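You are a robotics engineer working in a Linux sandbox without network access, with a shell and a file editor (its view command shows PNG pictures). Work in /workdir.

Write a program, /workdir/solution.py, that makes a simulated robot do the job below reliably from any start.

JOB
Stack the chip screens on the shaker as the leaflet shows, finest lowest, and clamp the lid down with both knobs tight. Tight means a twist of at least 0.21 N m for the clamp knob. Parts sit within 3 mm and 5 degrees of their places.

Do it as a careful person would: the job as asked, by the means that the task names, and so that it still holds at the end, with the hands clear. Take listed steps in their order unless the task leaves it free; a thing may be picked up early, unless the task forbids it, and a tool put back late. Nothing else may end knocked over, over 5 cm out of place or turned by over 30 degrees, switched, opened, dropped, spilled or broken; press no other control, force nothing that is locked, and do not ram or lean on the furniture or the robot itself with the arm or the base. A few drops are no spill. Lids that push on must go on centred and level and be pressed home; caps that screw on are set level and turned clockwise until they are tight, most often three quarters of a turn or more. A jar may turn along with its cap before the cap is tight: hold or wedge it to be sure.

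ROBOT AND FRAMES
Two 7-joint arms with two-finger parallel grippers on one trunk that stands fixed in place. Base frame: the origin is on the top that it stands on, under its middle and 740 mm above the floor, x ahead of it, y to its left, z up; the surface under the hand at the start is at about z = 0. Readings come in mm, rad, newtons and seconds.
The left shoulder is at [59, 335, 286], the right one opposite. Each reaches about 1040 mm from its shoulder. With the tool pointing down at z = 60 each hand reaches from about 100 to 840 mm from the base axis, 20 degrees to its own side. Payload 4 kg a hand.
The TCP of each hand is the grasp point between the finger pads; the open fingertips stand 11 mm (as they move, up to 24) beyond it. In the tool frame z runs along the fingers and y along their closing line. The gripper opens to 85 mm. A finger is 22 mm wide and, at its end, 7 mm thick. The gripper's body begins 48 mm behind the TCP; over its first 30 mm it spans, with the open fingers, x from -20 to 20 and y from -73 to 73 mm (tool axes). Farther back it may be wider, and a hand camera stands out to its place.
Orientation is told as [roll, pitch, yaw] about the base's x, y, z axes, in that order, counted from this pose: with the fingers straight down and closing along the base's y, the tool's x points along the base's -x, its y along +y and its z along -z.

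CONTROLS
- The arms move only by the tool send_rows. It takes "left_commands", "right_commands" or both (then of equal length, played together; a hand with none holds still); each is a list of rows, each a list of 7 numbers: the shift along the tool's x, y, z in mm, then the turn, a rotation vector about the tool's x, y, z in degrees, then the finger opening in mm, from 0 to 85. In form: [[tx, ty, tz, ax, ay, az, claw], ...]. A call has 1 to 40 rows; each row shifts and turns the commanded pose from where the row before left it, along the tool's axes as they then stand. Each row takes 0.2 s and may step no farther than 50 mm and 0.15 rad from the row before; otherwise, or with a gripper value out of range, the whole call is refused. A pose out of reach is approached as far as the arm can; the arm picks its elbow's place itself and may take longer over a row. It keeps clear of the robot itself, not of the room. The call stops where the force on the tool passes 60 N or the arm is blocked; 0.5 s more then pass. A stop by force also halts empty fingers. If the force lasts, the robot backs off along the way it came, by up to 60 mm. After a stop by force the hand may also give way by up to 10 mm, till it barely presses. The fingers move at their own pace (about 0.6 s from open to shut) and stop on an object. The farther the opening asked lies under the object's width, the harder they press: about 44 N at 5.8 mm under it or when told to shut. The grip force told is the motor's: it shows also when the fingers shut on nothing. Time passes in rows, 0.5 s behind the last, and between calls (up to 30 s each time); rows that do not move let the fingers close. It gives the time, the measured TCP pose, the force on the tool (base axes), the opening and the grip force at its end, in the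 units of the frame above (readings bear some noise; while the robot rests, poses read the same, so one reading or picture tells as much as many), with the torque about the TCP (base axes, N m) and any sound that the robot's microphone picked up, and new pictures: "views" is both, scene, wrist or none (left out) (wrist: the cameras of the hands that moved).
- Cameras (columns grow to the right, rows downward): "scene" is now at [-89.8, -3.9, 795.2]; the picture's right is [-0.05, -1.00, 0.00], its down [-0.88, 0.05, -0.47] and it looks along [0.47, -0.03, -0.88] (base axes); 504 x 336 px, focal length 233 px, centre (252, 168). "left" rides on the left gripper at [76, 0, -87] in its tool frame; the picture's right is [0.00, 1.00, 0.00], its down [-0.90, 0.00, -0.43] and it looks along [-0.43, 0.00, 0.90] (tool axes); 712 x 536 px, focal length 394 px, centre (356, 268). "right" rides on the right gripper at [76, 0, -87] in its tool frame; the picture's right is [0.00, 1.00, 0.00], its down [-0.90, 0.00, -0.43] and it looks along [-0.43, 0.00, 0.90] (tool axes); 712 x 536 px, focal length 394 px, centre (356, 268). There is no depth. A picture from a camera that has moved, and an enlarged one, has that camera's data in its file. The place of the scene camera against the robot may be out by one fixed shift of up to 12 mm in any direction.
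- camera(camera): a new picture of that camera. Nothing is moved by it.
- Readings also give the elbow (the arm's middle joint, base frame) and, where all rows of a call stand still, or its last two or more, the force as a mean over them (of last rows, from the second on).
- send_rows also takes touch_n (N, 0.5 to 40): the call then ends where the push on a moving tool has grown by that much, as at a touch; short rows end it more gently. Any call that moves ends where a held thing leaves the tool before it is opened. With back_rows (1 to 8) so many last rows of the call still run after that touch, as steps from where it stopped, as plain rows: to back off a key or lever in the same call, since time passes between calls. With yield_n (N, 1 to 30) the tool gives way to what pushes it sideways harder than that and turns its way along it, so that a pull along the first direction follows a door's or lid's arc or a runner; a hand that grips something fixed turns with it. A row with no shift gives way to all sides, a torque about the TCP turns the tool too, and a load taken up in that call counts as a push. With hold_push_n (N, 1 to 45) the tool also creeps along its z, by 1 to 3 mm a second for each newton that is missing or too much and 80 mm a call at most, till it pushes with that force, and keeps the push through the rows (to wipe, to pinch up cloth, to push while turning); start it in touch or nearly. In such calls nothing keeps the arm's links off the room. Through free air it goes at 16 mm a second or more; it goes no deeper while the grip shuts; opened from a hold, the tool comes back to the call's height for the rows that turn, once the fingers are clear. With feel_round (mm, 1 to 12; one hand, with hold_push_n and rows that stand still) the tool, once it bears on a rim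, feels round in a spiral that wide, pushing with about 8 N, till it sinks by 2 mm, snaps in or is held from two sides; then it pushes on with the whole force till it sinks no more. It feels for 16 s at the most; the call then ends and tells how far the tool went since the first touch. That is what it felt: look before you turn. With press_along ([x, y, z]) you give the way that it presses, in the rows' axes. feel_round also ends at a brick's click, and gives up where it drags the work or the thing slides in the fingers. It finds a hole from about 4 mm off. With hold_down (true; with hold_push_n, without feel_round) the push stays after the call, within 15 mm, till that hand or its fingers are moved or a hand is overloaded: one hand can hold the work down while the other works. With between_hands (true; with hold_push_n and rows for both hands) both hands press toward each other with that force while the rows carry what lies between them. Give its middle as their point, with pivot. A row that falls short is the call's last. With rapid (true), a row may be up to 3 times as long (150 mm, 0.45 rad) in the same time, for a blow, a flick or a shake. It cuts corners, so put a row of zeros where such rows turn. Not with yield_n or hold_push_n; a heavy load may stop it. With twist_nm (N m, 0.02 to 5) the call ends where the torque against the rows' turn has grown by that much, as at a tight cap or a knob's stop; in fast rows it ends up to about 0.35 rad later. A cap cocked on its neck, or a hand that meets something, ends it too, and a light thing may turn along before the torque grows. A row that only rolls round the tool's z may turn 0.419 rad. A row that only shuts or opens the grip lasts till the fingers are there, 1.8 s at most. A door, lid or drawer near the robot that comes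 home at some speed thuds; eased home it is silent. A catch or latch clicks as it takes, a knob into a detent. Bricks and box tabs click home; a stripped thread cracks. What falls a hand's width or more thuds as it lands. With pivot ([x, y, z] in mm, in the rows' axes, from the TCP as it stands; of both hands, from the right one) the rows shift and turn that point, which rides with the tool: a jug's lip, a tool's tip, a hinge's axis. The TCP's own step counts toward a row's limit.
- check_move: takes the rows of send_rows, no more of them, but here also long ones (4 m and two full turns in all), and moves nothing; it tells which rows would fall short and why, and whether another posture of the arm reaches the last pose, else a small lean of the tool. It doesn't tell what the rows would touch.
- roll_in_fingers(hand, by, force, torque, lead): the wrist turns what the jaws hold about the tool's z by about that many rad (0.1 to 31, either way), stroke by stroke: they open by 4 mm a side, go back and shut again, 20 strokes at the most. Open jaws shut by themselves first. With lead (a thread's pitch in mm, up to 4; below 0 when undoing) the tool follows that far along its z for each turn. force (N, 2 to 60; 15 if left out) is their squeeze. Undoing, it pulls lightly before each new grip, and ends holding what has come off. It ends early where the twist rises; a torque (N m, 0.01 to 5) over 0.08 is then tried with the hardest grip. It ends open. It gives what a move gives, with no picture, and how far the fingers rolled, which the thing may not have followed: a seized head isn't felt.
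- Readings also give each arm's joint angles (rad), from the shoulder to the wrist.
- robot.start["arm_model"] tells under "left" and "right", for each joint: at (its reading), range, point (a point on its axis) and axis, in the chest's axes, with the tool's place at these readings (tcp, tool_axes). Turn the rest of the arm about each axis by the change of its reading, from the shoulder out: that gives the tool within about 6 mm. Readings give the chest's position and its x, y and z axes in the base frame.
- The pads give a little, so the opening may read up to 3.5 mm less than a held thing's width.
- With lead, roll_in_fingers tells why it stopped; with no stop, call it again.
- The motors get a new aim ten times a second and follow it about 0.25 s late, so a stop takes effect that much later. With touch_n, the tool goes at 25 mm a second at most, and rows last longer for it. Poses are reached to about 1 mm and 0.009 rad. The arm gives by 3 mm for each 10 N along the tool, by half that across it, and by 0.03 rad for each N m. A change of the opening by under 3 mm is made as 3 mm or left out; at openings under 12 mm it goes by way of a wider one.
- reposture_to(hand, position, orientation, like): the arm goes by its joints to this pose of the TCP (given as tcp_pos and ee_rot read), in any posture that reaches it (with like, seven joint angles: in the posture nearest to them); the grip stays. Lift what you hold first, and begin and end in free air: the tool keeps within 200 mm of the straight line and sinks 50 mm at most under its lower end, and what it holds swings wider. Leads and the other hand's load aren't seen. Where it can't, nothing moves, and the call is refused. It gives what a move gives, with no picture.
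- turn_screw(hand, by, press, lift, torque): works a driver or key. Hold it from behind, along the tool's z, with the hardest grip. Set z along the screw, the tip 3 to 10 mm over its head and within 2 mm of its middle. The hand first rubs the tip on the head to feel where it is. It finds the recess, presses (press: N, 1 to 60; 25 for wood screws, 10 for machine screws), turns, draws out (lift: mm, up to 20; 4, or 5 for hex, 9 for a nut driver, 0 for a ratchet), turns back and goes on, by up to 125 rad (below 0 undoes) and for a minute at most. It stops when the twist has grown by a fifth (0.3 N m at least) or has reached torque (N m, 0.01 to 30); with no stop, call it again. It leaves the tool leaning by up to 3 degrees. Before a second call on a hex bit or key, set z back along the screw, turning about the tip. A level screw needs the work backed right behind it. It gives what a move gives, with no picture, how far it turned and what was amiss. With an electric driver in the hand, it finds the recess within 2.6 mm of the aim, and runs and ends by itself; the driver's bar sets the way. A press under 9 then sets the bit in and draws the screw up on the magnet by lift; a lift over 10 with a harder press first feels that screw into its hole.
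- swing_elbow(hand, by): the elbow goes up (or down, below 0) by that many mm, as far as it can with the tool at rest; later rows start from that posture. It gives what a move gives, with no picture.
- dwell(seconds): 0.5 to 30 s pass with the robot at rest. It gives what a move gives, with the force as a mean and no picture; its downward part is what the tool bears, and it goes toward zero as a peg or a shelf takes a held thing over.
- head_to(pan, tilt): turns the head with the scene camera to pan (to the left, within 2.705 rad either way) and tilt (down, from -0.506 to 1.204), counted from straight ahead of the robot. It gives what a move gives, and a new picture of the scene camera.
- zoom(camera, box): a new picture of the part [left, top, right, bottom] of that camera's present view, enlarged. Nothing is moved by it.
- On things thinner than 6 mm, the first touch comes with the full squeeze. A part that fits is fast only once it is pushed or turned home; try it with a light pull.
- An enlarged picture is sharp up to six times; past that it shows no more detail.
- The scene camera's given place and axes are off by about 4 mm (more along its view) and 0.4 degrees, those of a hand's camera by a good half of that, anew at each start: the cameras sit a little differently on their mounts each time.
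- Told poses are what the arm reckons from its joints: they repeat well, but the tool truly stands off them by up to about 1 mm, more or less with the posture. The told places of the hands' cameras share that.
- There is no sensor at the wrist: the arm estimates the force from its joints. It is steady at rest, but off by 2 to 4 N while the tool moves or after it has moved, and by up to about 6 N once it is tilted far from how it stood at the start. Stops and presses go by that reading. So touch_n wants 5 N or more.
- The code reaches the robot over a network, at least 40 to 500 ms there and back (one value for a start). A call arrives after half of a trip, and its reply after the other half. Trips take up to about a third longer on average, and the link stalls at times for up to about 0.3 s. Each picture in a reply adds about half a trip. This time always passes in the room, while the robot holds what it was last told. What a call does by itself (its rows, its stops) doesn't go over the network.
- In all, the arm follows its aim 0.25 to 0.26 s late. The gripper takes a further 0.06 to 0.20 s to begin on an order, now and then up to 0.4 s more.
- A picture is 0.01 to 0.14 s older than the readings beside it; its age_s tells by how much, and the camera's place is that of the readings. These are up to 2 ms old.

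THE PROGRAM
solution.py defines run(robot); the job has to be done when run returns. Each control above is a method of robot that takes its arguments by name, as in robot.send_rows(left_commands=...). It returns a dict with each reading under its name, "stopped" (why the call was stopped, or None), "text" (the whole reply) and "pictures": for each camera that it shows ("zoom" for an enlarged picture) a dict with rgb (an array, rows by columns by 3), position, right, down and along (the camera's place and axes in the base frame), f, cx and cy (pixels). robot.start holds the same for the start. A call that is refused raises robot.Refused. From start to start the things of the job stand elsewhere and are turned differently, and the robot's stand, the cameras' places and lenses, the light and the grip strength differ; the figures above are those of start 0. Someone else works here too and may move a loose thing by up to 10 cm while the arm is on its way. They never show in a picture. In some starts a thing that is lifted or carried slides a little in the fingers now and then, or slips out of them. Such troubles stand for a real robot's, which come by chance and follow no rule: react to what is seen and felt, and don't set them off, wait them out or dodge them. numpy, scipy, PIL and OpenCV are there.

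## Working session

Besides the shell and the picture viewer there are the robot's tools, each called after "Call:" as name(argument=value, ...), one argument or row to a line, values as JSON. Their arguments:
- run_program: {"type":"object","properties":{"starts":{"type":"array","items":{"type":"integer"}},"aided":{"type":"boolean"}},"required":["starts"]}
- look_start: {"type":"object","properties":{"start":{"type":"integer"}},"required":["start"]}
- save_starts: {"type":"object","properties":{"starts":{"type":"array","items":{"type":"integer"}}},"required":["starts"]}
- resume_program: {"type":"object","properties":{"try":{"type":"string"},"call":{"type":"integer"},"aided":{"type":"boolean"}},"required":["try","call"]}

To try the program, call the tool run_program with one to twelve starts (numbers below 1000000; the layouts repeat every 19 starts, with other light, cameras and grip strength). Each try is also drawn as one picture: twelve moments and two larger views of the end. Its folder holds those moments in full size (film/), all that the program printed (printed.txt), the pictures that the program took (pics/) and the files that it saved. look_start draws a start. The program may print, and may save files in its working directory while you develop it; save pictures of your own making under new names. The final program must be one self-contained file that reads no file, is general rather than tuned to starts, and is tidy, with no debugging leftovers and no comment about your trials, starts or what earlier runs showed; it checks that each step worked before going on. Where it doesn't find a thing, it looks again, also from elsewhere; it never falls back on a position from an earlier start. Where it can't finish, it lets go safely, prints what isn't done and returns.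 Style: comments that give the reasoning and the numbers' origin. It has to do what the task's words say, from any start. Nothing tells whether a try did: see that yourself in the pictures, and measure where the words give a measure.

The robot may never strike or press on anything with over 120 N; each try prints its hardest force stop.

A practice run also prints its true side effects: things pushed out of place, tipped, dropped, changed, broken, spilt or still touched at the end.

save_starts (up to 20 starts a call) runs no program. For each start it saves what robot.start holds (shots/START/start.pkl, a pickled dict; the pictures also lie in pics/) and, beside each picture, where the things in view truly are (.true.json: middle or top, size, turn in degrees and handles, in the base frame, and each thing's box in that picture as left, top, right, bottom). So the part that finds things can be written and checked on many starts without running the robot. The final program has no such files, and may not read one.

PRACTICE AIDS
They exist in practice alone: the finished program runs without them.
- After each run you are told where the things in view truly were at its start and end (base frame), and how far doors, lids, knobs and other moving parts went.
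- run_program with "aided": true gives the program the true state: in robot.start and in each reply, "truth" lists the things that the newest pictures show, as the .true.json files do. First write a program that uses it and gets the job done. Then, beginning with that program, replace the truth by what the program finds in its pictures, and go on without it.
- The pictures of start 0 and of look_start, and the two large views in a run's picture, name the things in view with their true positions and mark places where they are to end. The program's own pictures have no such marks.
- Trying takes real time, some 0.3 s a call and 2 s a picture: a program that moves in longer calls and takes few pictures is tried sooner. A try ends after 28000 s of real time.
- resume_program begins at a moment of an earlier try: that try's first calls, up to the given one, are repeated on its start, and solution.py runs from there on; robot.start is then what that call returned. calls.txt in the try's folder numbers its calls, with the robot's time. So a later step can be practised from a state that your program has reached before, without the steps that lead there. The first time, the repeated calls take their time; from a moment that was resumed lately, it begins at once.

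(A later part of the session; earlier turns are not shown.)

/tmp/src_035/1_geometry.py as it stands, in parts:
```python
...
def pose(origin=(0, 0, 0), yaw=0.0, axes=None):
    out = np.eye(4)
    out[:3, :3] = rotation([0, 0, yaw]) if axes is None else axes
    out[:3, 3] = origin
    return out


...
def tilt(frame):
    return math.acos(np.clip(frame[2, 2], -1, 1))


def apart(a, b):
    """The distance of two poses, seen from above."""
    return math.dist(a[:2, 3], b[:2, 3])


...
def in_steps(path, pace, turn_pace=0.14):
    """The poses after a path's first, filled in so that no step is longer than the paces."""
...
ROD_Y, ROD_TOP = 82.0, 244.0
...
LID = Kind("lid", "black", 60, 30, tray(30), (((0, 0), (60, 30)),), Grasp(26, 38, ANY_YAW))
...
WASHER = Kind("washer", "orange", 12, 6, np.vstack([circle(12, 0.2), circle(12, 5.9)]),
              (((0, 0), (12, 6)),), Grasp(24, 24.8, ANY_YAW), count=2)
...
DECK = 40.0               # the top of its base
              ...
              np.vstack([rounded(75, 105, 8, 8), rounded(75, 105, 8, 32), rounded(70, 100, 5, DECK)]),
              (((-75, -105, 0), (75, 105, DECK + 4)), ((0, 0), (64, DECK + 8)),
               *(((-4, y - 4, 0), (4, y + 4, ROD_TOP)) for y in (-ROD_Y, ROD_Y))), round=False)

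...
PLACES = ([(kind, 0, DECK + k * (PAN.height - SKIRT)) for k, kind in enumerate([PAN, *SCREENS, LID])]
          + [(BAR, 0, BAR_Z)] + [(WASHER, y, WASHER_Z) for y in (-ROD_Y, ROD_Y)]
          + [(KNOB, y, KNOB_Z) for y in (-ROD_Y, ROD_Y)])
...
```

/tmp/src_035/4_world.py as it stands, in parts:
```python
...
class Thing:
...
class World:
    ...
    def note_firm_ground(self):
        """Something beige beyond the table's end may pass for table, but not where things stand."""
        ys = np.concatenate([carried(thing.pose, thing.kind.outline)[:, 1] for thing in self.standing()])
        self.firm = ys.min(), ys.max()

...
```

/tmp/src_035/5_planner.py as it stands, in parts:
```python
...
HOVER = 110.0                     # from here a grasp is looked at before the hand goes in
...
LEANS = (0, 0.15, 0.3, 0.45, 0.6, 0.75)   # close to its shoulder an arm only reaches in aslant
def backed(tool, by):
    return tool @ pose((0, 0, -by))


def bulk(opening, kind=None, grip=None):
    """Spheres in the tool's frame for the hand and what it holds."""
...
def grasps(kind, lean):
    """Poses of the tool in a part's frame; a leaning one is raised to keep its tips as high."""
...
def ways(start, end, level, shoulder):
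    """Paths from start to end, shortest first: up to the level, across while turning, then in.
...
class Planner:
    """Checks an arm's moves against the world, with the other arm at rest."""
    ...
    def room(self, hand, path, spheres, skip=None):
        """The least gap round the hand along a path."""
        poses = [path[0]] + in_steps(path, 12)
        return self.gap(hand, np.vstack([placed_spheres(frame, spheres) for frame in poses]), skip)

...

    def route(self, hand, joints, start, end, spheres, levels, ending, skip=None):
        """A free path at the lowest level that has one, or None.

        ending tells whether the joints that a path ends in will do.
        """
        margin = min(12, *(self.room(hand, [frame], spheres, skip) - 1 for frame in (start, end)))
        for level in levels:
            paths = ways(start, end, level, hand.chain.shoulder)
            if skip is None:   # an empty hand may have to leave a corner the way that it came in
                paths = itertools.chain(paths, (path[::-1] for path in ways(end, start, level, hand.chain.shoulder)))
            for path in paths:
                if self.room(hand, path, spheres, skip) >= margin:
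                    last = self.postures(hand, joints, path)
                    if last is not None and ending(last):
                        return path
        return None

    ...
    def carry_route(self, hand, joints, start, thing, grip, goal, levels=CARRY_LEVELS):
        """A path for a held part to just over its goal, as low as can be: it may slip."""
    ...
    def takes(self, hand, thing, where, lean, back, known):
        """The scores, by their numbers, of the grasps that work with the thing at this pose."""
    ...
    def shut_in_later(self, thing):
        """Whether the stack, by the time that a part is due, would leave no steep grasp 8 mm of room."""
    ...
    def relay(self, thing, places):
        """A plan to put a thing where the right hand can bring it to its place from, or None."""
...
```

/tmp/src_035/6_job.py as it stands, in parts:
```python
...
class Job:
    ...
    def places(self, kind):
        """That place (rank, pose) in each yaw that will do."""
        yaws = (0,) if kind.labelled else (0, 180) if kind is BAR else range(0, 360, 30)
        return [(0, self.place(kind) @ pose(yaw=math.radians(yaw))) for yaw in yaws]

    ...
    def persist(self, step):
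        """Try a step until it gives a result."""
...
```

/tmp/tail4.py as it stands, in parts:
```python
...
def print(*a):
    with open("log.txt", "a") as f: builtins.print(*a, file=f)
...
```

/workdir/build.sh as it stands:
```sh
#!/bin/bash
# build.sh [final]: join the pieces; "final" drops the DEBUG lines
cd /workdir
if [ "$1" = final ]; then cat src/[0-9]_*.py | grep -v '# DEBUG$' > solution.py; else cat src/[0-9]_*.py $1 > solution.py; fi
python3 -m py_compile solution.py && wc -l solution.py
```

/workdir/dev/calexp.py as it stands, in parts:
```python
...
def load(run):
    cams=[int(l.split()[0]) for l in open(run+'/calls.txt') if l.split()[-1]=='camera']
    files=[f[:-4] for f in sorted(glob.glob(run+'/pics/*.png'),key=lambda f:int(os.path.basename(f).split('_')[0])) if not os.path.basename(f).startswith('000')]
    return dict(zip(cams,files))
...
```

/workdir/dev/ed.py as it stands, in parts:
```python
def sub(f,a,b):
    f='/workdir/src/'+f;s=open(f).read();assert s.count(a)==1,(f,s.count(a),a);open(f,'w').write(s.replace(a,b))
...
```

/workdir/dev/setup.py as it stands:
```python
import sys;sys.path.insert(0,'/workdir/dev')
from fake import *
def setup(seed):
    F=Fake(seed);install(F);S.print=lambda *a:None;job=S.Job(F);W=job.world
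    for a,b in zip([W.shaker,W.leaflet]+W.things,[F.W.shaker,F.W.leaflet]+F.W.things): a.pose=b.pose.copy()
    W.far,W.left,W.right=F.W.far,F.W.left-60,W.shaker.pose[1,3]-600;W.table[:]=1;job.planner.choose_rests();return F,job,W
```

```bash
cd /workdir && cat > /tmp/w161b.py <<'EOF'
import sys;sys.path.insert(0,'/workdir/dev')
from setup import *
F,job,W=setup(9)
W.note_firm_ground()
P=job.planner
w=W.things[8]
for x,y,yaw in [(271,40,0),(271,40,.25),(270,39,.1),(269,40,.1),(272,40,.1)]:
    w.pose=pose((x,y,0),yaw)
    later = copy.copy(P); world = later.world = copy.copy(W)
    world.things = [Thing(kind, world.shaker.pose @ pose((0, y, z))) for kind, y, z in PLACES[:8]]
    rooms=[(lean,round(max(later.room(job.right,[backed(w.pose@g,HOVER),w.pose@g],bulk(44),w) for g in grasps(WASHER,lean)),1),round(max(P.room(job.right,[backed(w.pose@g,HOVER),w.pose@g],bulk(44),w) for g in grasps(WASHER,lean)),1)) for lean in LEANS]
    out=[]
    for lean in LEANS:
        for h in (job.right,job.left):
            tk=P.takes(h,w,w.pose,lean,HOVER,{})
            if tk: out.append((lean,h.side[0],len(tk),int(max(tk.values()))))
    r=P.relay(w,job.places(WASHER))
    print(x,y,yaw,P.shut_in_later(w),[tuple(map(float,q)) for q in rooms],out,'relay',r and (r.hand.side,round(math.pi-tilt(r.grasp),2),r.goal[:2,3].round()))
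EOF
OMP_NUM_THREADS=1 python3 /tmp/w161b.py 2>&1 | grep -v ^FAKE | cut -c1-400; grep -n "def gripper_spheres" -A13 src/1_geometry.py; grep -h "found" runs/027_start142/log.txt | cut -c1-450; head -30 runs/027_start142/log.txt | grep -v "grip\|inspect\|set down\|found" | cut -c1-150
```

```text
271 40 0 True [(0.0, -10.3, 3.1), (0.15, -7.0, 3.3), (0.3, 4.2, 4.2), (0.45, 4.7, 4.7), (0.6, -1.0, -1.0), (0.75, -0.1, -0.1)] [(0.3, 'r', 2, 4), (0.3, 'l', 2, 2)] relay ('right', 0.3, array([230.,  71.]))
271 40 0.25 True [(0.0, -9.8, 2.7), (0.15, -7.0, 3.0), (0.3, 3.9, 3.9), (0.45, 4.4, 4.4), (0.6, -1.2, -1.2), (0.75, -0.3, -0.3)] [] relay None
270 39 0.1 True [(0.0, -10.7, 0.9), (0.15, -6.8, 1.5), (0.3, 2.7, 2.7), (0.45, 1.7, 1.7), (0.6, -3.3, -3.3), (0.75, -2.5, -2.5)] [] relay None
269 40 0.1 True [(0.0, -10.5, 1.6), (0.15, -5.8, 2.5), (0.3, 3.7, 3.7), (0.45, 2.7, 2.7), (0.6, -2.4, -2.4), (0.75, -1.5, -1.5)] [] relay None
272 40 0.1 True [(0.0, -12.9, -0.4), (0.15, -7.0, -0.5), (0.3, 0.7, 0.7), (0.45, 1.2, 1.2), (0.6, -1.6, -1.6), (0.75, -3.7, -3.7)] [] relay None
259:def gripper_spheres(opening):
260-    """The fingers with their links, and the housing, in the tool's frame."""
261-    gap, tip = opening / 2, fingertip(opening)
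262-    knuckle = np.array([gap + 19, tip - 52])
263-    link = np.array([55 + opening / 12, -63 - opening * 0.28])
264-    side = [(x, gap + 4, tip - 4, 4) for x in (-7, 0, 7)] + [(0, 22, -70, 24)]
265-    for x in (-6, 6):
266-        side += [(x, gap + 7, tip - back, 7) for back in (13, 24, 35)]
267-        side += [(x, *(knuckle + share * (link - knuckle)), 14) for share in (0, 0.5, 1)]
268-        side += [(x, gap / 2 + 8, tip / 2 - 58, 14)]
269-    return np.vstack([side, np.multiply(side, (1, -1, 1, 1))])
270-
271-
272-WRIST_SPHERES = np.array(
[114 363] found [('shaker', 364.0, 65.0), ('leaflet', 488.0, -134.0), ('catch pan', 247.0, -300.0), ('blue screen', 247.0, -303.0), ('green screen', 525.0, 296.0), ('yellow screen', 393.0, -289.0), ('red screen', 221.0, 384.0), ('lid', 395.0, -139.0), ('clamp bar', 221.0, -98.0), ('washer', 488.0, 163.0), ('washer', 271.0, 40.0), ('knob', 70.0, -230.0), ('knob', 233.0, 179.0)] 848.0 -950.0 690.781838998545
[13 40] calibrated [-2.63  0.6  -2.02] [-6.1 -3.4  1.6] 1.0 [364.45  65.28] -0.0019 0.25 5
[106 334]    located blue screen [ 247.3 -302.9    0. ] tilt 0.0 yaw 3 3
[114 363]    located blue screen [ 247.4 -303.     0. ] tilt 0.0 yaw 3 3
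[114 363]    relay catch pan right 0.15 [ 247. -300.] [ 410. -460.]
[143 424] fit catch pan [ 408.9 -460.1] 0  tool yaw 180 -90
[145 429] Setback: the catch pan is not where it was
[160 467]    relay catch pan left 0.0 [410. 495.] [350. 280.]
[187 522] fit catch pan [349.5 282.3] 0  tool yaw -60 -60
[218 590] fit blue screen [ 409.1 -460.1] 5 [ 1. -1.  0. -1.] tool yaw -100 -105
[246 648]    relay green screen left 0.0 [525. 300.] [370. 280.]
[275 702] fit green screen [370.6 282.8] 14 [ 1.  0.  0. -1.] tool yaw -46 -60
```

```bash
cd /workdir && sed -n 215,225p src/1_geometry.py && cat > /tmp/e.py <<'EOF'
import sys; sys.path.insert(0, "dev")
from ed import sub
sub("1_geometry.py", '''              (((-75, -105, 0), (75, 105, DECK + 4)), ((0, 0), (64, DECK + 8)),
''', '''              (((-75, -105, 0), (75, 105, DECK - 4)), ((-70, -100, 0), (70, 100, DECK + 4)), ((0, 0), (64, DECK + 8)),
''')
sub("5_planner.py", '''                paths = itertools.chain(paths, (path[::-1] for path in ways(end, start, level, hand.chain.shoulder)))
''', '''                paths = itertools.chain(paths, (path[::-1] for path in ways(end, start, level, hand.chain.shoulder)))
            elif skip.kind.count > 1:   # a small part that fell into the lid would leave the fingers no room
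                paths = sorted(paths, key=self.crosses_lid)
''')
sub("5_planner.py", '''    def route(self, hand''', '''    def crosses_lid(self, path):
        return any(apart(frame, self.world.shaker.pose) < LID.radius + 15 for frame in in_steps(path, 20))

    def route(self, hand''')
EOF
cp solution.py /tmp/sol_before.py; python3 /tmp/e.py && ./build.sh dev/tail.py && OMP_NUM_THREADS=1 python3 /tmp/w161b.py 2>&1 | grep -v ^FAKE | cut -c1-400; awk 'length>120' src/*.py | grep -v DEBUG; grep -n "def in_steps" -A14 src/1_geometry.py
```

```text
# The shaker's frame lies on the table under the seat ring; its label faces -x.
DECK = 40.0               # the top of its base
SEAT_RING = np.vstack([circle(64, DECK, 72), circle(64, DECK + 8, 72)])
BOLTS = [np.vstack([circle(4.8, DECK + 2, 18), circle(4.8, DECK + 4, 18)]) + (x, y, 0)
         for x in (-60, 60) for y in (-90, 90)]
ROD_TIPS = [circle(4, ROD_TOP - 1, 24) + (0, y, 0) for y in (-ROD_Y, ROD_Y)]
SHAKER = Kind("shaker", "teal", 130, DECK,
              np.vstack([rounded(75, 105, 8, 8), rounded(75, 105, 8, 32), rounded(70, 100, 5, DECK)]),
              (((-75, -105, 0), (75, 105, DECK + 4)), ((0, 0), (64, DECK + 8)),
               *(((-4, y - 4, 0), (4, y + 4, ROD_TOP)) for y in (-ROD_Y, ROD_Y))), round=False)

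2103 solution.py
271 40 0 True [(0.0, -10.3, 6.0), (0.15, -7.0, 4.7), (0.3, 4.2, 4.2), (0.45, 4.7, 4.7), (0.6, -1.0, -1.0), (0.75, -0.1, -0.1)] [(0, 'r', 2, 6), (0, 'l', 2, 6), (0.15, 'r', 1, 1), (0.15, 'l', 1, 0), (0.3, 'r', 2, 4), (0.3, 'l', 2, 2)] relay ('right', 0.0, array([230.,  71.]))
271 40 0.25 True [(0.0, -9.8, 5.7), (0.15, -7.0, 4.3), (0.3, 3.9, 3.9), (0.45, 4.4, 4.4), (0.6, -1.2, -1.2), (0.75, -0.3, -0.3)] [(0, 'r', 2, 5), (0, 'l', 2, 5), (0.15, 'r', 1, 1), (0.15, 'l', 1, 0)] relay ('right', 0.0, array([230.,  71.]))
270 39 0.1 True [(0.0, -10.7, 4.1), (0.15, -6.8, 2.4), (0.3, 2.7, 2.7), (0.45, 1.7, 1.7), (0.6, -3.3, -3.3), (0.75, -2.5, -2.5)] [(0, 'r', 2, 4), (0, 'l', 2, 4)] relay ('right', 0.0, array([230.,  71.]))
269 40 0.1 True [(0.0, -10.5, 5.1), (0.15, -5.8, 3.1), (0.3, 3.7, 3.7), (0.45, 2.7, 2.7), (0.6, -2.4, -2.4), (0.75, -1.5, -1.5)] [(0, 'r', 2, 5), (0, 'l', 2, 5)] relay ('right', 0.0, array([230.,  71.]))
272 40 0.1 True [(0.0, -12.9, 2.1), (0.15, -7.0, 1.0), (0.3, 0.7, 0.7), (0.45, 1.2, 1.2), (0.6, -1.6, -1.6), (0.75, -3.7, -3.7)] [] relay None
110:def in_steps(path, pace, turn_pace=0.14):
111-    """The poses after a path's first, filled in so that no step is longer than the paces."""
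112-    poses = []
113-    for start, end in zip(path, path[1:]):
114-        shift, turn = end[:3, 3] - start[:3, 3], rotation_vector(inverse(start) @ end)
115-        count = math.ceil(max(np.linalg.norm(shift) / pace, np.linalg.norm(turn) / turn_pace))
116-        poses += [pose(start[:3, 3] + shift * k / count, axes=start[:3, :3] @ rotation(turn * k / count))
117-                  for k in range(1, count + 1)]
118-    return poses or [path[-1]]
119-
120-
121-def wrapped(angle, period=TURN):
122-    return (angle + period / 2) % period - period / 2
123-
124-
```

```bash
cd /workdir && cat > /tmp/cross.py <<'EOF'
import sys;sys.path.insert(0,'/workdir/dev')
from setup import *
old = sys.argv[1]=='old'
real=S.Planner.crosses_lid
if old: S.Planner.crosses_lid=lambda s,p: False
for seed in map(int,sys.argv[2:]):
    F,job,W=setup(seed); W.note_firm_ground(); P=job.planner
    for w in (W,F.W):
        for t,(k,y,z) in zip(w.things[:7],PLACES):
            t.pose=w.shaker.pose@pose((0,y,z));t.state='placed'
    job.fitted=list(W.things[:7]); out=[]; notes=[]
    S.print=lambda *a: notes.append(a[0][:50]) if str(a[0]).startswith('Setb') else None
    def carry(hand,goal):
        path=P.carry_route(hand,hand.joints,hand.now,hand.load,hand.grip,goal)
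        if path:
            pts=np.array([f[:3,3] for f in in_steps(path,5,10)]); d=np.hypot(*(pts[:,:2]-W.shaker.pose[:2,3]).T)
            out.append("%s%s over%d high%d"%(hand.load.kind.name[0],'' if goal[2,3]>20 else '(relay)',5*(d<70).sum(),5*(pts[:,2]>130).sum()))
        return S.Job.carry(job,hand,goal)
    job.carry=carry; t0=time.process_time()
    try:
        while len(job.fitted)<11: job.persist(job.fit)
    except Exception as e: notes.append('FAIL '+str(e))
    print(seed,sys.argv[1],out,notes,round(time.process_time()-t0),flush=True)
EOF
export OMP_NUM_THREADS=1 OPENBLAS_NUM_THREADS=1; (timeout 560 python3 /tmp/cross.py old $(seq 0 18) > /tmp/c_old.txt 2>&1 & timeout 560 python3 /tmp/cross.py new $(seq 0 18) > /tmp/c_new.txt 2>&1; wait); cat /tmp/c_old.txt /tmp/c_new.txt | grep -v ^FAKE | sort -n -s -k1,1 | tr -d "'" | cut -c1-200
```

```text
0 old [w over0 high320, w over0 high265, k over0 high270, k(relay) over0 high0, k over0 high430] [] 11
0 new [w over0 high320, w over0 high270, k over0 high270, k(relay) over0 high0, k over0 high430] [] 16
1 old [w(relay) over0 high0, w over0 high320, w over0 high265, k(relay) over0 high0, k over0 high270, k(relay) over0 high0, k over0 high270] [] 29
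1 new [w(relay) over0 high0, w over0 high320, w over0 high265, k(relay) over0 high0, k over0 high270, k(relay) over0 high0, k over0 high270] [] 27
2 old [w over0 high320, w over0 high265, k(relay) over0 high0, k over0 high325, k(relay) over0 high0, k over0 high270] [] 17
2 new [w over0 high320, w over0 high265, k(relay) over0 high0, k over0 high325, k(relay) over0 high0, k over0 high270] [] 14
3 old [w over0 high320, w(relay) over0 high0, w over0 high265, k over0 high270, k(relay) over0 high0, k over0 high325] [] 7
3 new [w over0 high320, w(relay) over0 high0, w over0 high270, k over0 high270, k(relay) over0 high0, k over0 high325] [] 8
4 old [w over125 high325, w over0 high270, k over0 high325, k(relay) over0 high0, k over0 high325] [] 18
4 new [w over125 high325, w over0 high270, k over0 high325, k(relay) over0 high0, k over0 high325] [] 21
5 old [w over0 high320, w(relay) over0 high0, w over0 high265, k over0 high270, k over0 high325] [] 11
5 new [w over0 high320, w(relay) over0 high0, w over0 high265, k over0 high325, k over0 high325] [] 14
6 old [w(relay) over0 high0, w over0 high715, w over0 high265, k over0 high270, k(relay) over0 high0, k over0 high270] [] 18
6 new [w(relay) over0 high0, w over0 high805, w over0 high265, k over0 high270, k(relay) over0 high0, k over0 high270] [] 19
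7 old [w over0 high320] [Setback: no hand can take the washer, Setback: no hand can take the washer, Setback: no hand can take the washer, Setback: no hand can take the washer, Setback: no hand can ta
7 new [w over0 high320] [Setback: no hand can take the washer, Setback: no hand can take the washer, Setback: no hand can take the washer, Setback: no hand can take the washer, Setback: no hand can ta
8 old [w(relay) over0 high0, w over0 high270, w over0 high320, k(relay) over0 high0, k over0 high270, k(relay) over0 high0, k over0 high325] [] 12
8 new [w(relay) over0 high0, w over0 high270, w over0 high320, k(relay) over0 high0, k over0 high270, k(relay) over0 high0, k over0 high325] [] 20
9 old [w over105 high395, w(relay) over0 high0, w over0 high265, k over0 high325, k(relay) over0 high0, k over0 high545] [] 22
9 new [w over0 high610, w(relay) over0 high0, w over0 high265, k over0 high325, k(relay) over0 high0, k over0 high450] [] 25
10 old [w over0 high320, w over0 high265, k over0 high355, k(relay) over0 high0, k over145 high460] [] 27
10 new [w over0 high320, w over0 high265, k over0 high325, k(relay) over0 high0, k over0 high795] [] 29
11 old [w over105 high395, w over0 high265, k over0 high325, k over0 high855] [] 27
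11 new [w over0 high715, w over0 high265, k over0 high585, k over0 high930] [] 33
12 old [w over75 high380, w over0 high265, k(relay) over0 high0, k over75 high385, k(relay) over0 high0, k over0 high270] [] 25
12 new [w over0 high580, w over0 high265, k(relay) over0 high0, k over0 high325, k(relay) over0 high0, k over0 high270] [] 35
13 old [w over0 high320, w over0 high265, k over0 high325, k(relay) over0 high0, k over0 high270] [] 8
13 new [w over0 high320, w over0 high265, k over0 high325, k(relay) over0 high0, k over0 high270] [] 16
14 old [w over0 high320, w(relay) over0 high0, w over0 high265, k over0 high325, k over0 high325] [] 5
14 new [w over0 high320, w(relay) over0 high0, w over0 high265, k over0 high385, k over0 high585] [] 16
15 old [w over0 high320, w over0 high265, k(relay) over0 high0, k over0 high270, k(relay) over0 high0, k over140 high460] [] 46
15 new [w over0 high320, w over0 high265, k(relay) over0 high0, k over0 high270, k(relay) over0 high0, k over0 high685] [] 48
16 old [w over0 high670, w(relay) over0 high0, w over0 high265, k over0 high355, k(relay) over0 high0, k over0 high310] [] 29
16 new [w over0 high760, w(relay) over0 high0, w over0 high265, k over0 high270, k(relay) over0 high0, k over0 high270] [] 22
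17 old [w over85 high380, w(relay) over0 high0, w over0 high265, k over0 high270, k(relay) over0 high0, k over0 high355] [] 27
17 new [w over0 high580, w(relay) over0 high0, w over0 high265, k over0 high270, k(relay) over0 high0, k over0 high270] [] 23
18 old [w(relay) over0 high0, w over50 high350, w over0 high265, k over0 high385, k(relay) over0 high0, k over0 high325] [] 39
18 new [w(relay) over0 high0, w over0 high540, w over0 high265, k over0 high405, k(relay) over0 high0, k over0 high325] [] 33
```

```bash
cd /workdir && for f in runs/0{1,2,3}*/log.txt; do grep -B3 -A1 "Setback.*left the tool" $f | grep -v "stop:" | awk -v f=$f '/Setback/{match($0,/row [0-9]+/); printf "%s %s | prev: %s\n", f, substr($0,RSTART,RLENGTH), substr(p,1,60)} {p=$0}'; done | sed 's#runs/##; s#/log.txt##' | cut -c1-120; grep -ho "row [0-9]* ([a-z]* hand): the held" runs/*/printed.txt | sort | uniq -c | sort -k3 -n | tr '\n' ';' | sed 's/ hand): the held//g'
```

```text
016_start14 row 6 | prev: [292 553]    grip clamp bar 26.0 [-1.3 -0.1  3.7] [ 0.9 -1.1
021_start103 row 2 | prev: [13 42]    relay washer right 0.3 [ 236. -417.] [ 150. -700.
021_start105 row 5 | prev: [51 281]    relay blue screen right 0.3 [ 177. -435.] [ 270.
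021_start110 row 5 | prev: [202 789] fit lid [ 392.1 -304.3] 0  tool yaw 135 135
025_start115 row 5 | prev: [228 469]    grip lid r 26.1 depth -0.4  | [ 0.8 -0.2  0. ] 
025_start115 row 5 | prev: [255 525]    grip lid r 26.1 depth -0.5  | [ 0.4 -0.1  0. ] 
033_start168 row 13 | prev: [328 714]    SOUND heard: thud
      1 row 5 (left;      9 row 5 (right;      2 row 6 (right;      1 row 7 (right;      1 row 8 (left;      1 row 13 (right;      1 row 38 (right;
```

```bash
cd /workdir && cat > /tmp/e.py <<'EOF'
import sys; sys.path.insert(0, "dev")
from ed import sub
sub("5_planner.py", "< LID.radius + 15 for frame", "< LID.radius + 5 for frame")
sub("1_geometry.py", '''              (((-75, -105, 0), (75, 105, DECK - 4)), ((-70, -100, 0), (70, 100, DECK + 4)), ((0, 0), (64, DECK + 8)),
               *(((-4, y - 4, 0), (4, y + 4, ROD_TOP)) for y in (-ROD_Y, ROD_Y))), round=False)
''', '''              (((-75, -105, 0), (75, 105, DECK - 4)),    # the base up to its chamfer,
               ((-70, -100, 0), (70, 100, DECK + 4)),    # the deck with its bolts,
               ((0, 0), (64, DECK + 8)),                 # the seat ring and the rods
               *(((-4, y - 4, 0), (4, y + 4, ROD_TOP)) for y in (-ROD_Y, ROD_Y))), round=False)
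''')
EOF
python3 /tmp/e.py && ./build.sh dev/tail.py && (timeout 570 dev/many.sh 7 9 26 28 29 30 31 34 2>&1 | grep -v ^FAKE | cut -c1-200)
```

```text
2105 solution.py
7 OK t1371 cpu87 picks27 rep5 pics122 gap1 0  
9 OK t1439 cpu59 picks28 rep3 pics126 gap2 0  
26 OK t1364 cpu76 picks26 rep5 pics117 gap2 0  
28 OK t1440 cpu78 picks28 rep4 pics126 gap2 0  
29 OK t1343 cpu50 picks26 rep4 pics116 gap1 0  
30 OK t1259 cpu56 picks24 rep2 pics100 gap2 0  
31 OK t1428 cpu69 picks27 rep6 pics120 gap2 0  
34 OK t1314 cpu84 picks26 rep4 pics108 gap2 1 ['Another view is needed: no way for the right hand'] 
```

```bash
cd /workdir && ./build.sh final && cp solution.py /tmp/final_036.py && rm -rf /tmp/src_036 && cp -r src /tmp/src_036 && grep -c DEBUG solution.py; diff /tmp/final_035.py solution.py
```

```text
2063 solution.py
0
223c223,225
<               (((-75, -105, 0), (75, 105, DECK + 4)), ((0, 0), (64, DECK + 8)),
---
>               (((-75, -105, 0), (75, 105, DECK - 4)),    # the base up to its chamfer,
>                ((-70, -100, 0), (70, 100, DECK + 4)),    # the deck with its bolts,
>                ((0, 0), (64, DECK + 8)),                 # the seat ring and the rods
1282a1285,1287
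>     def crosses_lid(self, path):
>         return any(apart(frame, self.world.shaker.pose) < LID.radius + 5 for frame in in_steps(path, 20))
> 
1292a1298,1299
>             elif skip.kind.count > 1:   # a small part that fell into the lid would leave the fingers no room
>                 paths = sorted(paths, key=self.crosses_lid)
```

Call:
run_program(
  starts=[177,178,179,180,181,182,183,184,185,186],
)

```text
start 177: the program ran to its end; ended at 1660 s after 753 calls; force stops 0; side effects: none; picture: runs/036_start177/film.png
truly, at the start (base frame, mm): catch pan middle [430.0, 108.0, 18.0], turned 178.0 degrees; blue screen middle [189.0, -668.0, 18.0], turned 166.0 degrees; green screen middle [319.0, -75.0, 18.0], turned 161.0 degrees; yellow screen middle [413.0, -660.0, 18.0], turned 42.0 degrees; red screen middle [227.0, 157.0, 18.0], turned 54.0 degrees; screen lid middle [429.0, -477.0, 15.0], turned 1.0 degrees; clamp bar middle [260.0, -285.0, 6.0], turned -90.0 degrees; nylon washer middle [439.0, -88.0, 3.0], turned -82.0 degrees; nylon washer middle [204.0, -190.0, 3.0], turned -177.0 degrees; clamp knob middle [314.0, -419.0, 10.0], turned -143.0 degrees; clamp knob middle [173.0, -240.0, 10.0], turned -153.0 degrees; leaflet middle [623.0, -465.0, 133.0], turned -88.0 degrees
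truly, at the end (base frame, mm): catch pan middle [414.0, -285.0, 58.0], turned 179.0 degrees; blue screen middle [415.0, -285.0, 86.0], turned -90.0 degrees; green screen middle [415.0, -286.0, 114.0], turned -90.0 degrees; yellow screen middle [415.0, -285.0, 142.0], turned -90.0 degrees; red screen middle [415.0, -285.0, 170.0], turned -90.0 degrees; screen lid middle [415.0, -285.0, 195.0], turned 1.0 degrees; clamp bar middle [415.0, -285.0, 216.0], turned -90.0 degrees; nylon washer middle [416.0, -203.0, 225.0], turned -174.0 degrees; clamp knob middle [415.0, -367.0, 237.0], turned 120.0 degrees; clamp knob middle [415.0, -203.0, 238.0], turned -166.0 degrees
Setback: the catch pan is not where it was
The knobs withstand a twist of about 0.31 N m.
Done: the screens are stacked, and the lid is clamped down with both knobs tight.

start 178: the program ran to its end; ended at 1469 s after 774 calls; force stops 0; side effects: none; picture: runs/036_start178/film.png
truly, at the start (base frame, mm): catch pan middle [413.0, 272.0, 18.0], turned -158.0 degrees; green screen middle [429.0, 51.0, 18.0], turned 35.0 degrees; yellow screen middle [373.0, -579.0, 18.0], turned -49.0 degrees; red screen middle [230.0, 192.0, 18.0], turned 25.0 degrees; screen lid middle [413.0, -413.0, 15.0], turned 95.0 degrees; clamp bar middle [152.0, -67.0, 6.0], turned 73.0 degrees; nylon washer middle [522.0, -133.0, 3.0], turned -84.0 degrees; nylon washer middle [296.0, -156.0, 3.0], turned -40.0 degrees; clamp knob middle [265.0, -445.0, 10.0], turned 149.0 degrees; clamp knob middle [291.0, -296.0, 10.0], turned 137.0 degrees; leaflet middle [634.0, -385.0, 133.0], turned -90.0 degrees
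truly, at the end (base frame, mm): catch pan middle [414.0, -185.0, 58.0], turned -155.0 degrees; blue screen middle [415.0, -185.0, 86.0], turned -90.0 degrees; green screen middle [415.0, -185.0, 114.0], turned -90.0 degrees; yellow screen middle [415.0, -184.0, 142.0], turned -91.0 degrees; red screen middle [416.0, -184.0, 170.0], turned -90.0 degrees; screen lid middle [415.0, -185.0, 195.0], turned 95.0 degrees; clamp bar middle [416.0, -185.0, 216.0], turned 90.0 degrees; nylon washer middle [416.0, -102.0, 225.0], turned -141.0 degrees; nylon washer middle [415.0, -267.0, 224.0], turned -71.0 degrees; clamp knob middle [415.0, -103.0, 238.0], turned 58.0 degrees; clamp knob middle [415.0, -267.0, 237.0], turned -10.0 degrees
Setback: the yellow screen is not where it was
The knobs withstand a twist of about 0.37 N m.
Done: the screens are stacked, and the lid is clamped down with both knobs tight.

start 179: the program ran to its end; ended at 1684 s after 822 calls; force stops 0; side effects: none; picture: runs/036_start179/film.png
truly, at the start (base frame, mm): catch pan middle [458.0, -89.0, 18.0], turned 168.0 degrees; blue screen middle [212.0, -599.0, 18.0], turned 179.0 degrees; green screen middle [45.0, -157.0, 18.0], turned -131.0 degrees; yellow screen middle [399.0, -666.0, 18.0], turned -88.0 degrees; red screen middle [250.0, 148.0, 18.0], turned 158.0 degrees; screen lid middle [403.0, -520.0, 15.0], turned 91.0 degrees; clamp bar middle [192.0, -280.0, 6.0], turned -97.0 degrees; nylon washer middle [473.0, -249.0, 3.0], turned -176.0 degrees; nylon washer middle [235.0, -418.0, 3.0], turned 173.0 degrees; clamp knob middle [251.0, -277.0, 10.0], turned 97.0 degrees; clamp knob middle [206.0, -469.0, 10.0], turned 116.0 degrees; leaflet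 middle [584.0, -535.0, 133.0], turned -90.0 degrees
truly, at the end (base frame, mm): catch pan middle [366.0, -335.0, 58.0], turned 168.0 degrees; blue screen middle [366.0, -335.0, 86.0], turned -90.0 degrees; green screen middle [365.0, -335.0, 114.0], turned -90.0 degrees; yellow screen middle [366.0, -335.0, 142.0], turned -90.0 degrees; red screen middle [366.0, -334.0, 170.0], turned -89.0 degrees; screen lid middle [365.0, -335.0, 195.0], turned 90.0 degrees; clamp bar middle [366.0, -336.0, 216.0], turned -90.0 degrees; nylon washer middle [365.0, -253.0, 225.0], turned -85.0 degrees; nylon washer middle [365.0, -417.0, 224.0], turned -158.0 degrees; clamp knob middle [365.0, -253.0, 238.0], turned 63.0 degrees; clamp knob middle [365.0, -417.0, 237.0], turned 2.0 degrees
The knobs withstand a twist of about 0.43 N m.
Done: the screens are stacked, and the lid is clamped down with both knobs tight.

start 180: the program ran to its end; ended at 1823 s after 1019 calls; force stops 0; side effects: none; picture: runs/036_start180/film.png
truly, at the start (base frame, mm): catch pan middle [411.0, 499.0, 18.0], turned 45.0 degrees; blue screen middle [248.0, -304.0, 18.0], turned -87.0 degrees; green screen middle [526.0, 296.0, 18.0], turned -74.0 degrees; yellow screen middle [393.0, -289.0, 18.0], turned -88.0 degrees; red screen middle [224.0, 384.0, 18.0], turned 35.0 degrees; screen lid middle [395.0, -139.0, 15.0], turned 174.0 degrees; clamp bar middle [222.0, -99.0, 6.0], turned 98.0 degrees; nylon washer middle [491.0, 164.0, 3.0], turned 78.0 degrees; clamp knob middle [234.0, 179.0, 10.0], turned 92.0 degrees; clamp knob middle [72.0, -231.0, 10.0], turned -126.0 degrees; leaflet middle [584.0, -135.0, 133.0], turned -90.0 degrees
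truly, at the end (base frame, mm): catch pan middle [365.0, 65.0, 58.0], turned 14.0 degrees; blue screen middle [365.0, 65.0, 86.0], turned -90.0 degrees; green screen middle [365.0, 64.0, 114.0], turned -90.0 degrees; yellow screen middle [365.0, 65.0, 142.0], turned -91.0 degrees; red screen middle [364.0, 65.0, 170.0], turned -89.0 degrees; screen lid middle [364.0, 65.0, 195.0], turned 174.0 degrees; clamp bar middle [365.0, 65.0, 216.0], turned 89.0 degrees; clamp knob middle [365.0, -17.0, 238.0], turned 30.0 degrees; clamp knob middle [365.0, 147.0, 238.0], turned 51.0 degrees
The knobs withstand a twist of about 0.31 N m.
Done: the screens are stacked, and the lid is clamped down with both knobs tight.

start 181: the program ran to its end; ended at 1492 s after 800 calls; force stops 0; side effects: none; picture: runs/036_start181/film.png
truly, at the start (base frame, mm): catch pan middle [497.0, 253.0, 18.0], turned 36.0 degrees; blue screen middle [177.0, -435.0, 18.0], turned 6.0 degrees; green screen middle [323.0, 154.0, 18.0], turned -97.0 degrees; yellow screen middle [387.0, -489.0, 18.0], turned -106.0 degrees; red screen middle [173.0, 163.0, 18.0], turned 4.0 degrees; screen lid middle [345.0, -318.0, 15.0], turned -95.0 degrees; clamp bar middle [118.0, -88.0, 6.0], turned 97.0 degrees; nylon washer middle [568.0, 77.0, 3.0], turned 121.0 degrees; nylon washer middle [418.0, 66.0, 3.0], turned 4.0 degrees; clamp knob middle [267.0, -89.0, 10.0], turned -160.0 degrees; clamp knob middle [200.0, -247.0, 10.0], turned 30.0 degrees; leaflet middle [634.0, -285.0, 133.0], turned -90.0 degrees
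truly, at the end (base frame, mm): catch pan middle [415.0, -85.0, 58.0], turned 36.0 degrees; blue screen middle [416.0, -85.0, 86.0], turned -90.0 degrees; green screen middle [416.0, -85.0, 114.0], turned -90.0 degrees; yellow screen middle [416.0, -85.0, 142.0], turned -90.0 degrees; red screen middle [416.0, -85.0, 170.0], turned -90.0 degrees; screen lid middle [416.0, -86.0, 195.0], turned -94.0 degrees; clamp bar middle [415.0, -85.0, 216.0], turned 90.0 degrees; nylon washer middle [416.0, -167.0, 224.0], turned -27.0 degrees; clamp knob middle [415.0, -167.0, 237.0], turned 15.0 degrees; clamp knob middle [415.0, -3.0, 238.0], turned 6.0 degrees
The knobs withstand a twist of about 0.47 N m.
Done: the screens are stacked, and the lid is clamped down with both knobs tight.

start 182: the program ran to its end; ended at 1255 s after 637 calls; force stops 0; side effects: none; picture: runs/036_start182/film.png
truly, at the start (base frame, mm): catch pan middle [532.0, 253.0, 18.0], turned -129.0 degrees; blue screen middle [288.0, -531.0, 18.0], turned 103.0 degrees; green screen middle [341.0, 149.0, 18.0], turned -99.0 degrees; yellow screen middle [441.0, -413.0, 18.0], turned -89.0 degrees; red screen middle [176.0, 212.0, 18.0], turned 8.0 degrees; screen lid middle [389.0, -271.0, 15.0], turned 88.0 degrees; clamp bar middle [231.0, -323.0, 6.0], turned -95.0 degrees; nylon washer middle [489.0, 130.0, 3.0], turned 99.0 degrees; nylon washer middle [539.0, 16.0, 3.0], turned 63.0 degrees; clamp knob middle [189.0, 100.0, 10.0], turned 87.0 degrees; clamp knob middle [417.0, -574.0, 10.0], turned 86.0 degrees
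truly, at the end (base frame, mm): catch pan middle [415.0, -85.0, 58.0], turned -159.0 degrees; blue screen middle [415.0, -85.0, 86.0], turned -90.0 degrees; green screen middle [415.0, -86.0, 114.0], turned -90.0 degrees; yellow screen middle [415.0, -85.0, 142.0], turned -90.0 degrees; red screen middle [415.0, -85.0, 170.0], turned -90.0 degrees; screen lid middle [415.0, -84.0, 195.0], turned 87.0 degrees; clamp bar middle [416.0, -85.0, 216.0], turned -90.0 degrees; nylon washer middle [415.0, -167.0, 225.0], turned 121.0 degrees; clamp knob middle [415.0, -167.0, 238.0], turned -6.0 degrees; clamp knob middle [415.0, -3.0, 237.0], turned -43.0 degrees
The knobs withstand a twist of about 0.42 N m.
Done: the screens are stacked, and the lid is clamped down with both knobs tight.

start 183: the program ran to its end; ended at 1757 s after 974 calls; force stops 0; side effects: none; picture: runs/036_start183/film.png
truly, at the start (base frame, mm): catch pan middle [476.0, 168.0, 18.0], turned -163.0 degrees; blue screen middle [288.0, -466.0, 18.0], turned 108.0 degrees; green screen middle [194.0, 50.0, 18.0], turned 169.0 degrees; yellow screen middle [456.0, -446.0, 18.0], turned -86.0 degrees; red screen middle [394.0, 397.0, 18.0], turned -41.0 degrees; screen lid middle [425.0, -282.0, 15.0], turned 171.0 degrees; clamp bar middle [186.0, -134.0, 6.0], turned 26.0 degrees; nylon washer middle [563.0, -29.0, 3.0], turned 153.0 degrees; nylon washer middle [284.0, 153.0, 3.0], turned 167.0 degrees; clamp knob middle [201.0, -224.0, 10.0], turned 81.0 degrees; clamp knob middle [245.0, -297.0, 10.0], turned 81.0 degrees; leaflet middle [634.0, -285.0, 133.0], turned -90.0 degrees
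truly, at the end (base frame, mm): catch pan middle [416.0, -86.0, 58.0], turned -131.0 degrees; blue screen middle [416.0, -86.0, 86.0], turned -90.0 degrees; green screen middle [416.0, -86.0, 114.0], turned -90.0 degrees; yellow screen middle [415.0, -85.0, 142.0], turned -91.0 degrees; red screen middle [415.0, -84.0, 170.0], turned -90.0 degrees; screen lid middle [415.0, -84.0, 195.0], turned 175.0 degrees; clamp bar middle [416.0, -85.0, 216.0], turned 90.0 degrees; nylon washer middle [416.0, -167.0, 225.0], turned 150.0 degrees; clamp knob middle [415.0, -3.0, 238.0], turned 34.0 degrees; clamp knob middle [415.0, -167.0, 237.0], turned -22.0 degrees
Setback: the right hand was stopped: stopped in row 5 (right hand): the held thing left the tool; the commanded pose is now the measured one
The knobs withstand a twist of about 0.35 N m.
Done: the screens are stacked, and the lid is clamped down with both knobs tight.

start 184: the program ran to its end; ended at 1401 s after 765 calls; force stops 0; side effects: none; picture: runs/036_start184/film.png
truly, at the start (base frame, mm): catch pan middle [244.0, 239.0, 18.0], turned -172.0 degrees; blue screen middle [133.0, -582.0, 18.0], turned -63.0 degrees; green screen middle [320.0, 10.0, 18.0], turned -90.0 degrees; yellow screen middle [351.0, -583.0, 18.0], turned -53.0 degrees; red screen middle [156.0, 43.0, 18.0], turned 174.0 degrees; screen lid middle [419.0, -403.0, 15.0], turned 116.0 degrees; clamp bar middle [205.0, -311.0, 6.0], turned 118.0 degrees; nylon washer middle [223.0, -81.0, 3.0], turned 73.0 degrees; nylon washer middle [430.0, -3.0, 3.0], turned 50.0 degrees; clamp knob middle [262.0, -147.0, 10.0], turned 84.0 degrees; clamp knob middle [163.0, -106.0, 10.0], turned 92.0 degrees
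truly, at the end (base frame, mm): catch pan middle [416.0, -185.0, 58.0], turned 157.0 degrees; blue screen middle [415.0, -185.0, 86.0], turned -90.0 degrees; green screen middle [415.0, -186.0, 114.0], turned -90.0 degrees; yellow screen middle [415.0, -184.0, 142.0], turned -90.0 degrees; red screen middle [415.0, -185.0, 170.0], turned -90.0 degrees; screen lid middle [415.0, -185.0, 195.0], turned 117.0 degrees; clamp bar middle [416.0, -184.0, 216.0], turned 90.0 degrees; nylon washer middle [415.0, -267.0, 225.0], turned 51.0 degrees; clamp knob middle [415.0, -267.0, 237.0], turned -20.0 degrees; clamp knob middle [415.0, -103.0, 237.0], turned -22.0 degrees
Setback: the left arm cannot take the knob that way
The knobs withstand a twist of about 0.44 N m.
Done: the screens are stacked, and the lid is clamped down with both knobs tight.

start 185: the program ran to its end; ended at 1880 s after 956 calls; force stops 0; side effects: none; picture: runs/036_start185/film.png
truly, at the start (base frame, mm): catch pan middle [369.0, 482.0, 18.0], turned -105.0 degrees; blue screen middle [242.0, -408.0, 18.0], turned 141.0 degrees; green screen middle [363.0, 282.0, 18.0], turned -108.0 degrees; yellow screen middle [419.0, -294.0, 18.0], turned 3.0 degrees; red screen middle [198.0, 378.0, 18.0], turned -177.0 degrees; screen lid middle [358.0, -119.0, 15.0], turned -84.0 degrees; clamp bar middle [181.0, 84.0, 6.0], turned 23.0 degrees; nylon washer middle [580.0, 369.0, 3.0], turned -44.0 degrees; nylon washer middle [248.0, 264.0, 3.0], turned -59.0 degrees; clamp knob middle [210.0, -44.0, 10.0], turned 9.0 degrees; clamp knob middle [224.0, -137.0, 10.0], turned -41.0 degrees; leaflet middle [634.0, -135.0, 133.0], turned -90.0 degrees
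truly, at the end (base frame, mm): catch pan middle [416.0, 65.0, 58.0], turned -106.0 degrees; blue screen middle [416.0, 65.0, 86.0], turned -90.0 degrees; green screen middle [415.0, 65.0, 114.0], turned -90.0 degrees; yellow screen middle [415.0, 66.0, 142.0], turned -90.0 degrees; red screen middle [415.0, 66.0, 170.0], turned -90.0 degrees; screen lid middle [415.0, 66.0, 195.0], turned -85.0 degrees; clamp bar middle [415.0, 65.0, 216.0], turned 90.0 degrees; clamp knob middle [415.0, -17.0, 238.0], turned -76.0 degrees; clamp knob middle [415.0, 147.0, 237.0], turned -138.0 degrees
The knobs withstand a twist of about 0.34 N m.
Done: the screens are stacked, and the lid is clamped down with both knobs tight.

start 186: the program ran to its end; ended at 1812 s after 905 calls; force stops 0; side effects: none; picture: runs/036_start186/film.png
truly, at the start (base frame, mm): catch pan middle [509.0, 206.0, 18.0], turned 85.0 degrees; blue screen middle [143.0, -451.0, 18.0], turned -4.0 degrees; green screen middle [313.0, 159.0, 18.0], turned -102.0 degrees; yellow screen middle [389.0, -551.0, 18.0], turned 17.0 degrees; red screen middle [266.0, 334.0, 18.0], turned -33.0 degrees; screen lid middle [394.0, -304.0, 15.0], turned 86.0 degrees; clamp bar middle [164.0, -42.0, 6.0], turned 42.0 degrees; nylon washer middle [283.0, 56.0, 3.0], turned 15.0 degrees; nylon washer middle [81.0, 135.0, 3.0], turned 28.0 degrees; clamp knob middle [263.0, -306.0, 10.0], turned -66.0 degrees; clamp knob middle [196.0, -321.0, 10.0], turned -163.0 degrees; leaflet middle [579.0, -274.0, 133.0], turned -91.0 degrees
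truly, at the end (base frame, mm): catch pan middle [365.0, -85.0, 58.0], turned 82.0 degrees; blue screen middle [366.0, -85.0, 86.0], turned -90.0 degrees; green screen middle [366.0, -85.0, 114.0], turned -90.0 degrees; yellow screen middle [365.0, -84.0, 142.0], turned -90.0 degrees; red screen middle [365.0, -85.0, 170.0], turned -91.0 degrees; screen lid middle [365.0, -84.0, 195.0], turned 86.0 degrees; clamp bar middle [364.0, -86.0, 216.0], turned 90.0 degrees; nylon washer middle [365.0, -167.0, 225.0], turned 16.0 degrees; clamp knob middle [365.0, -167.0, 237.0], turned -170.0 degrees; clamp knob middle [365.0, -3.0, 237.0], turned 72.0 degrees
The knobs withstand a twist of about 0.34 N m.
Done: the screens are stacked, and the lid is clamped down with both knobs tight.
```

```bash
cd /workdir && python3 - <<'EOF'
import glob, json, numpy as np
from PIL import Image
tiles=[]
for s,(x,y) in {180:(365,65),185:(415,65)}.items():
    fs=sorted(glob.glob(f'runs/036_start{s}/pics/*_right.png'),key=lambda f:int(f.split('/')[-1].split('_')[0]))[-12:]
    for dy in (-82,82):
        best=None
        for f in fs:
            d=json.load(open(f[:-4]+'.json')); p=np.array([x,y+dy,230.])-d['position']
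            z=p@d['along']; u=d['cx']+d['f']*(p@d['right'])/z; v=d['cy']+d['f']*(p@d['down'])/z
            slant=np.hypot(*p[:2])/abs(p[2])
            if z>0 and 60<u<650 and 60<v<476 and (best is None or slant>best[0]): best=(slant,f,u,v)
        _,f,u,v=best
        tiles.append(Image.open(f).convert('RGB').crop((int(u-60),int(v-60),int(u+60),int(v+60))).resize((300,300),Image.LANCZOS))
M=Image.new('RGB',(1200,300))
for k,t in enumerate(tiles): M.paste(t,(300*k,0))
M.save('/tmp/washers.png')
EOF
```

```text
(no output)
```

View /tmp/washers.png

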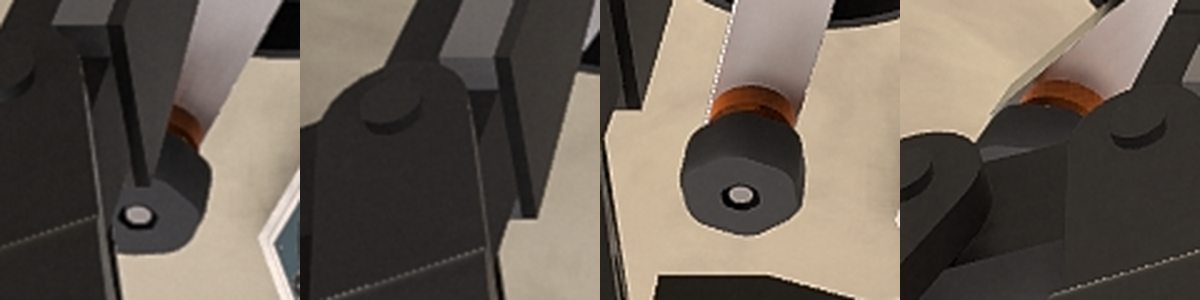

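```bash
cd /workdir && python3 - <<'EOF'
import glob, json, numpy as np
from PIL import Image
fs=sorted(glob.glob('runs/036_start180/pics/*_right.png'),key=lambda f:int(f.split('/')[-1].split('_')[0]))[-14:]
tiles=[]
for f in fs:
    d=json.load(open(f[:-4]+'.json')); p=np.array([365,147,230.])-d['position']
    z=p@d['along']; u=d['cx']+d['f']*(p@d['right'])/z; v=d['cy']+d['f']*(p@d['down'])/z
    if z>0 and 50<u<660 and 50<v<486: tiles.append(Image.open(f).convert('RGB').crop((int(u-50),int(v-50),int(u+50),int(v+50))).resize((150,150),Image.LANCZOS))
M=Image.new('RGB',(150*7,300))
for k,t in enumerate(tiles): M.paste(t,(150*(k%7),150*(k//7)))
M.save('/tmp/washers2.png')
EOF
cmp solution.py /tmp/final_036.py
```

```text
(no output)
```

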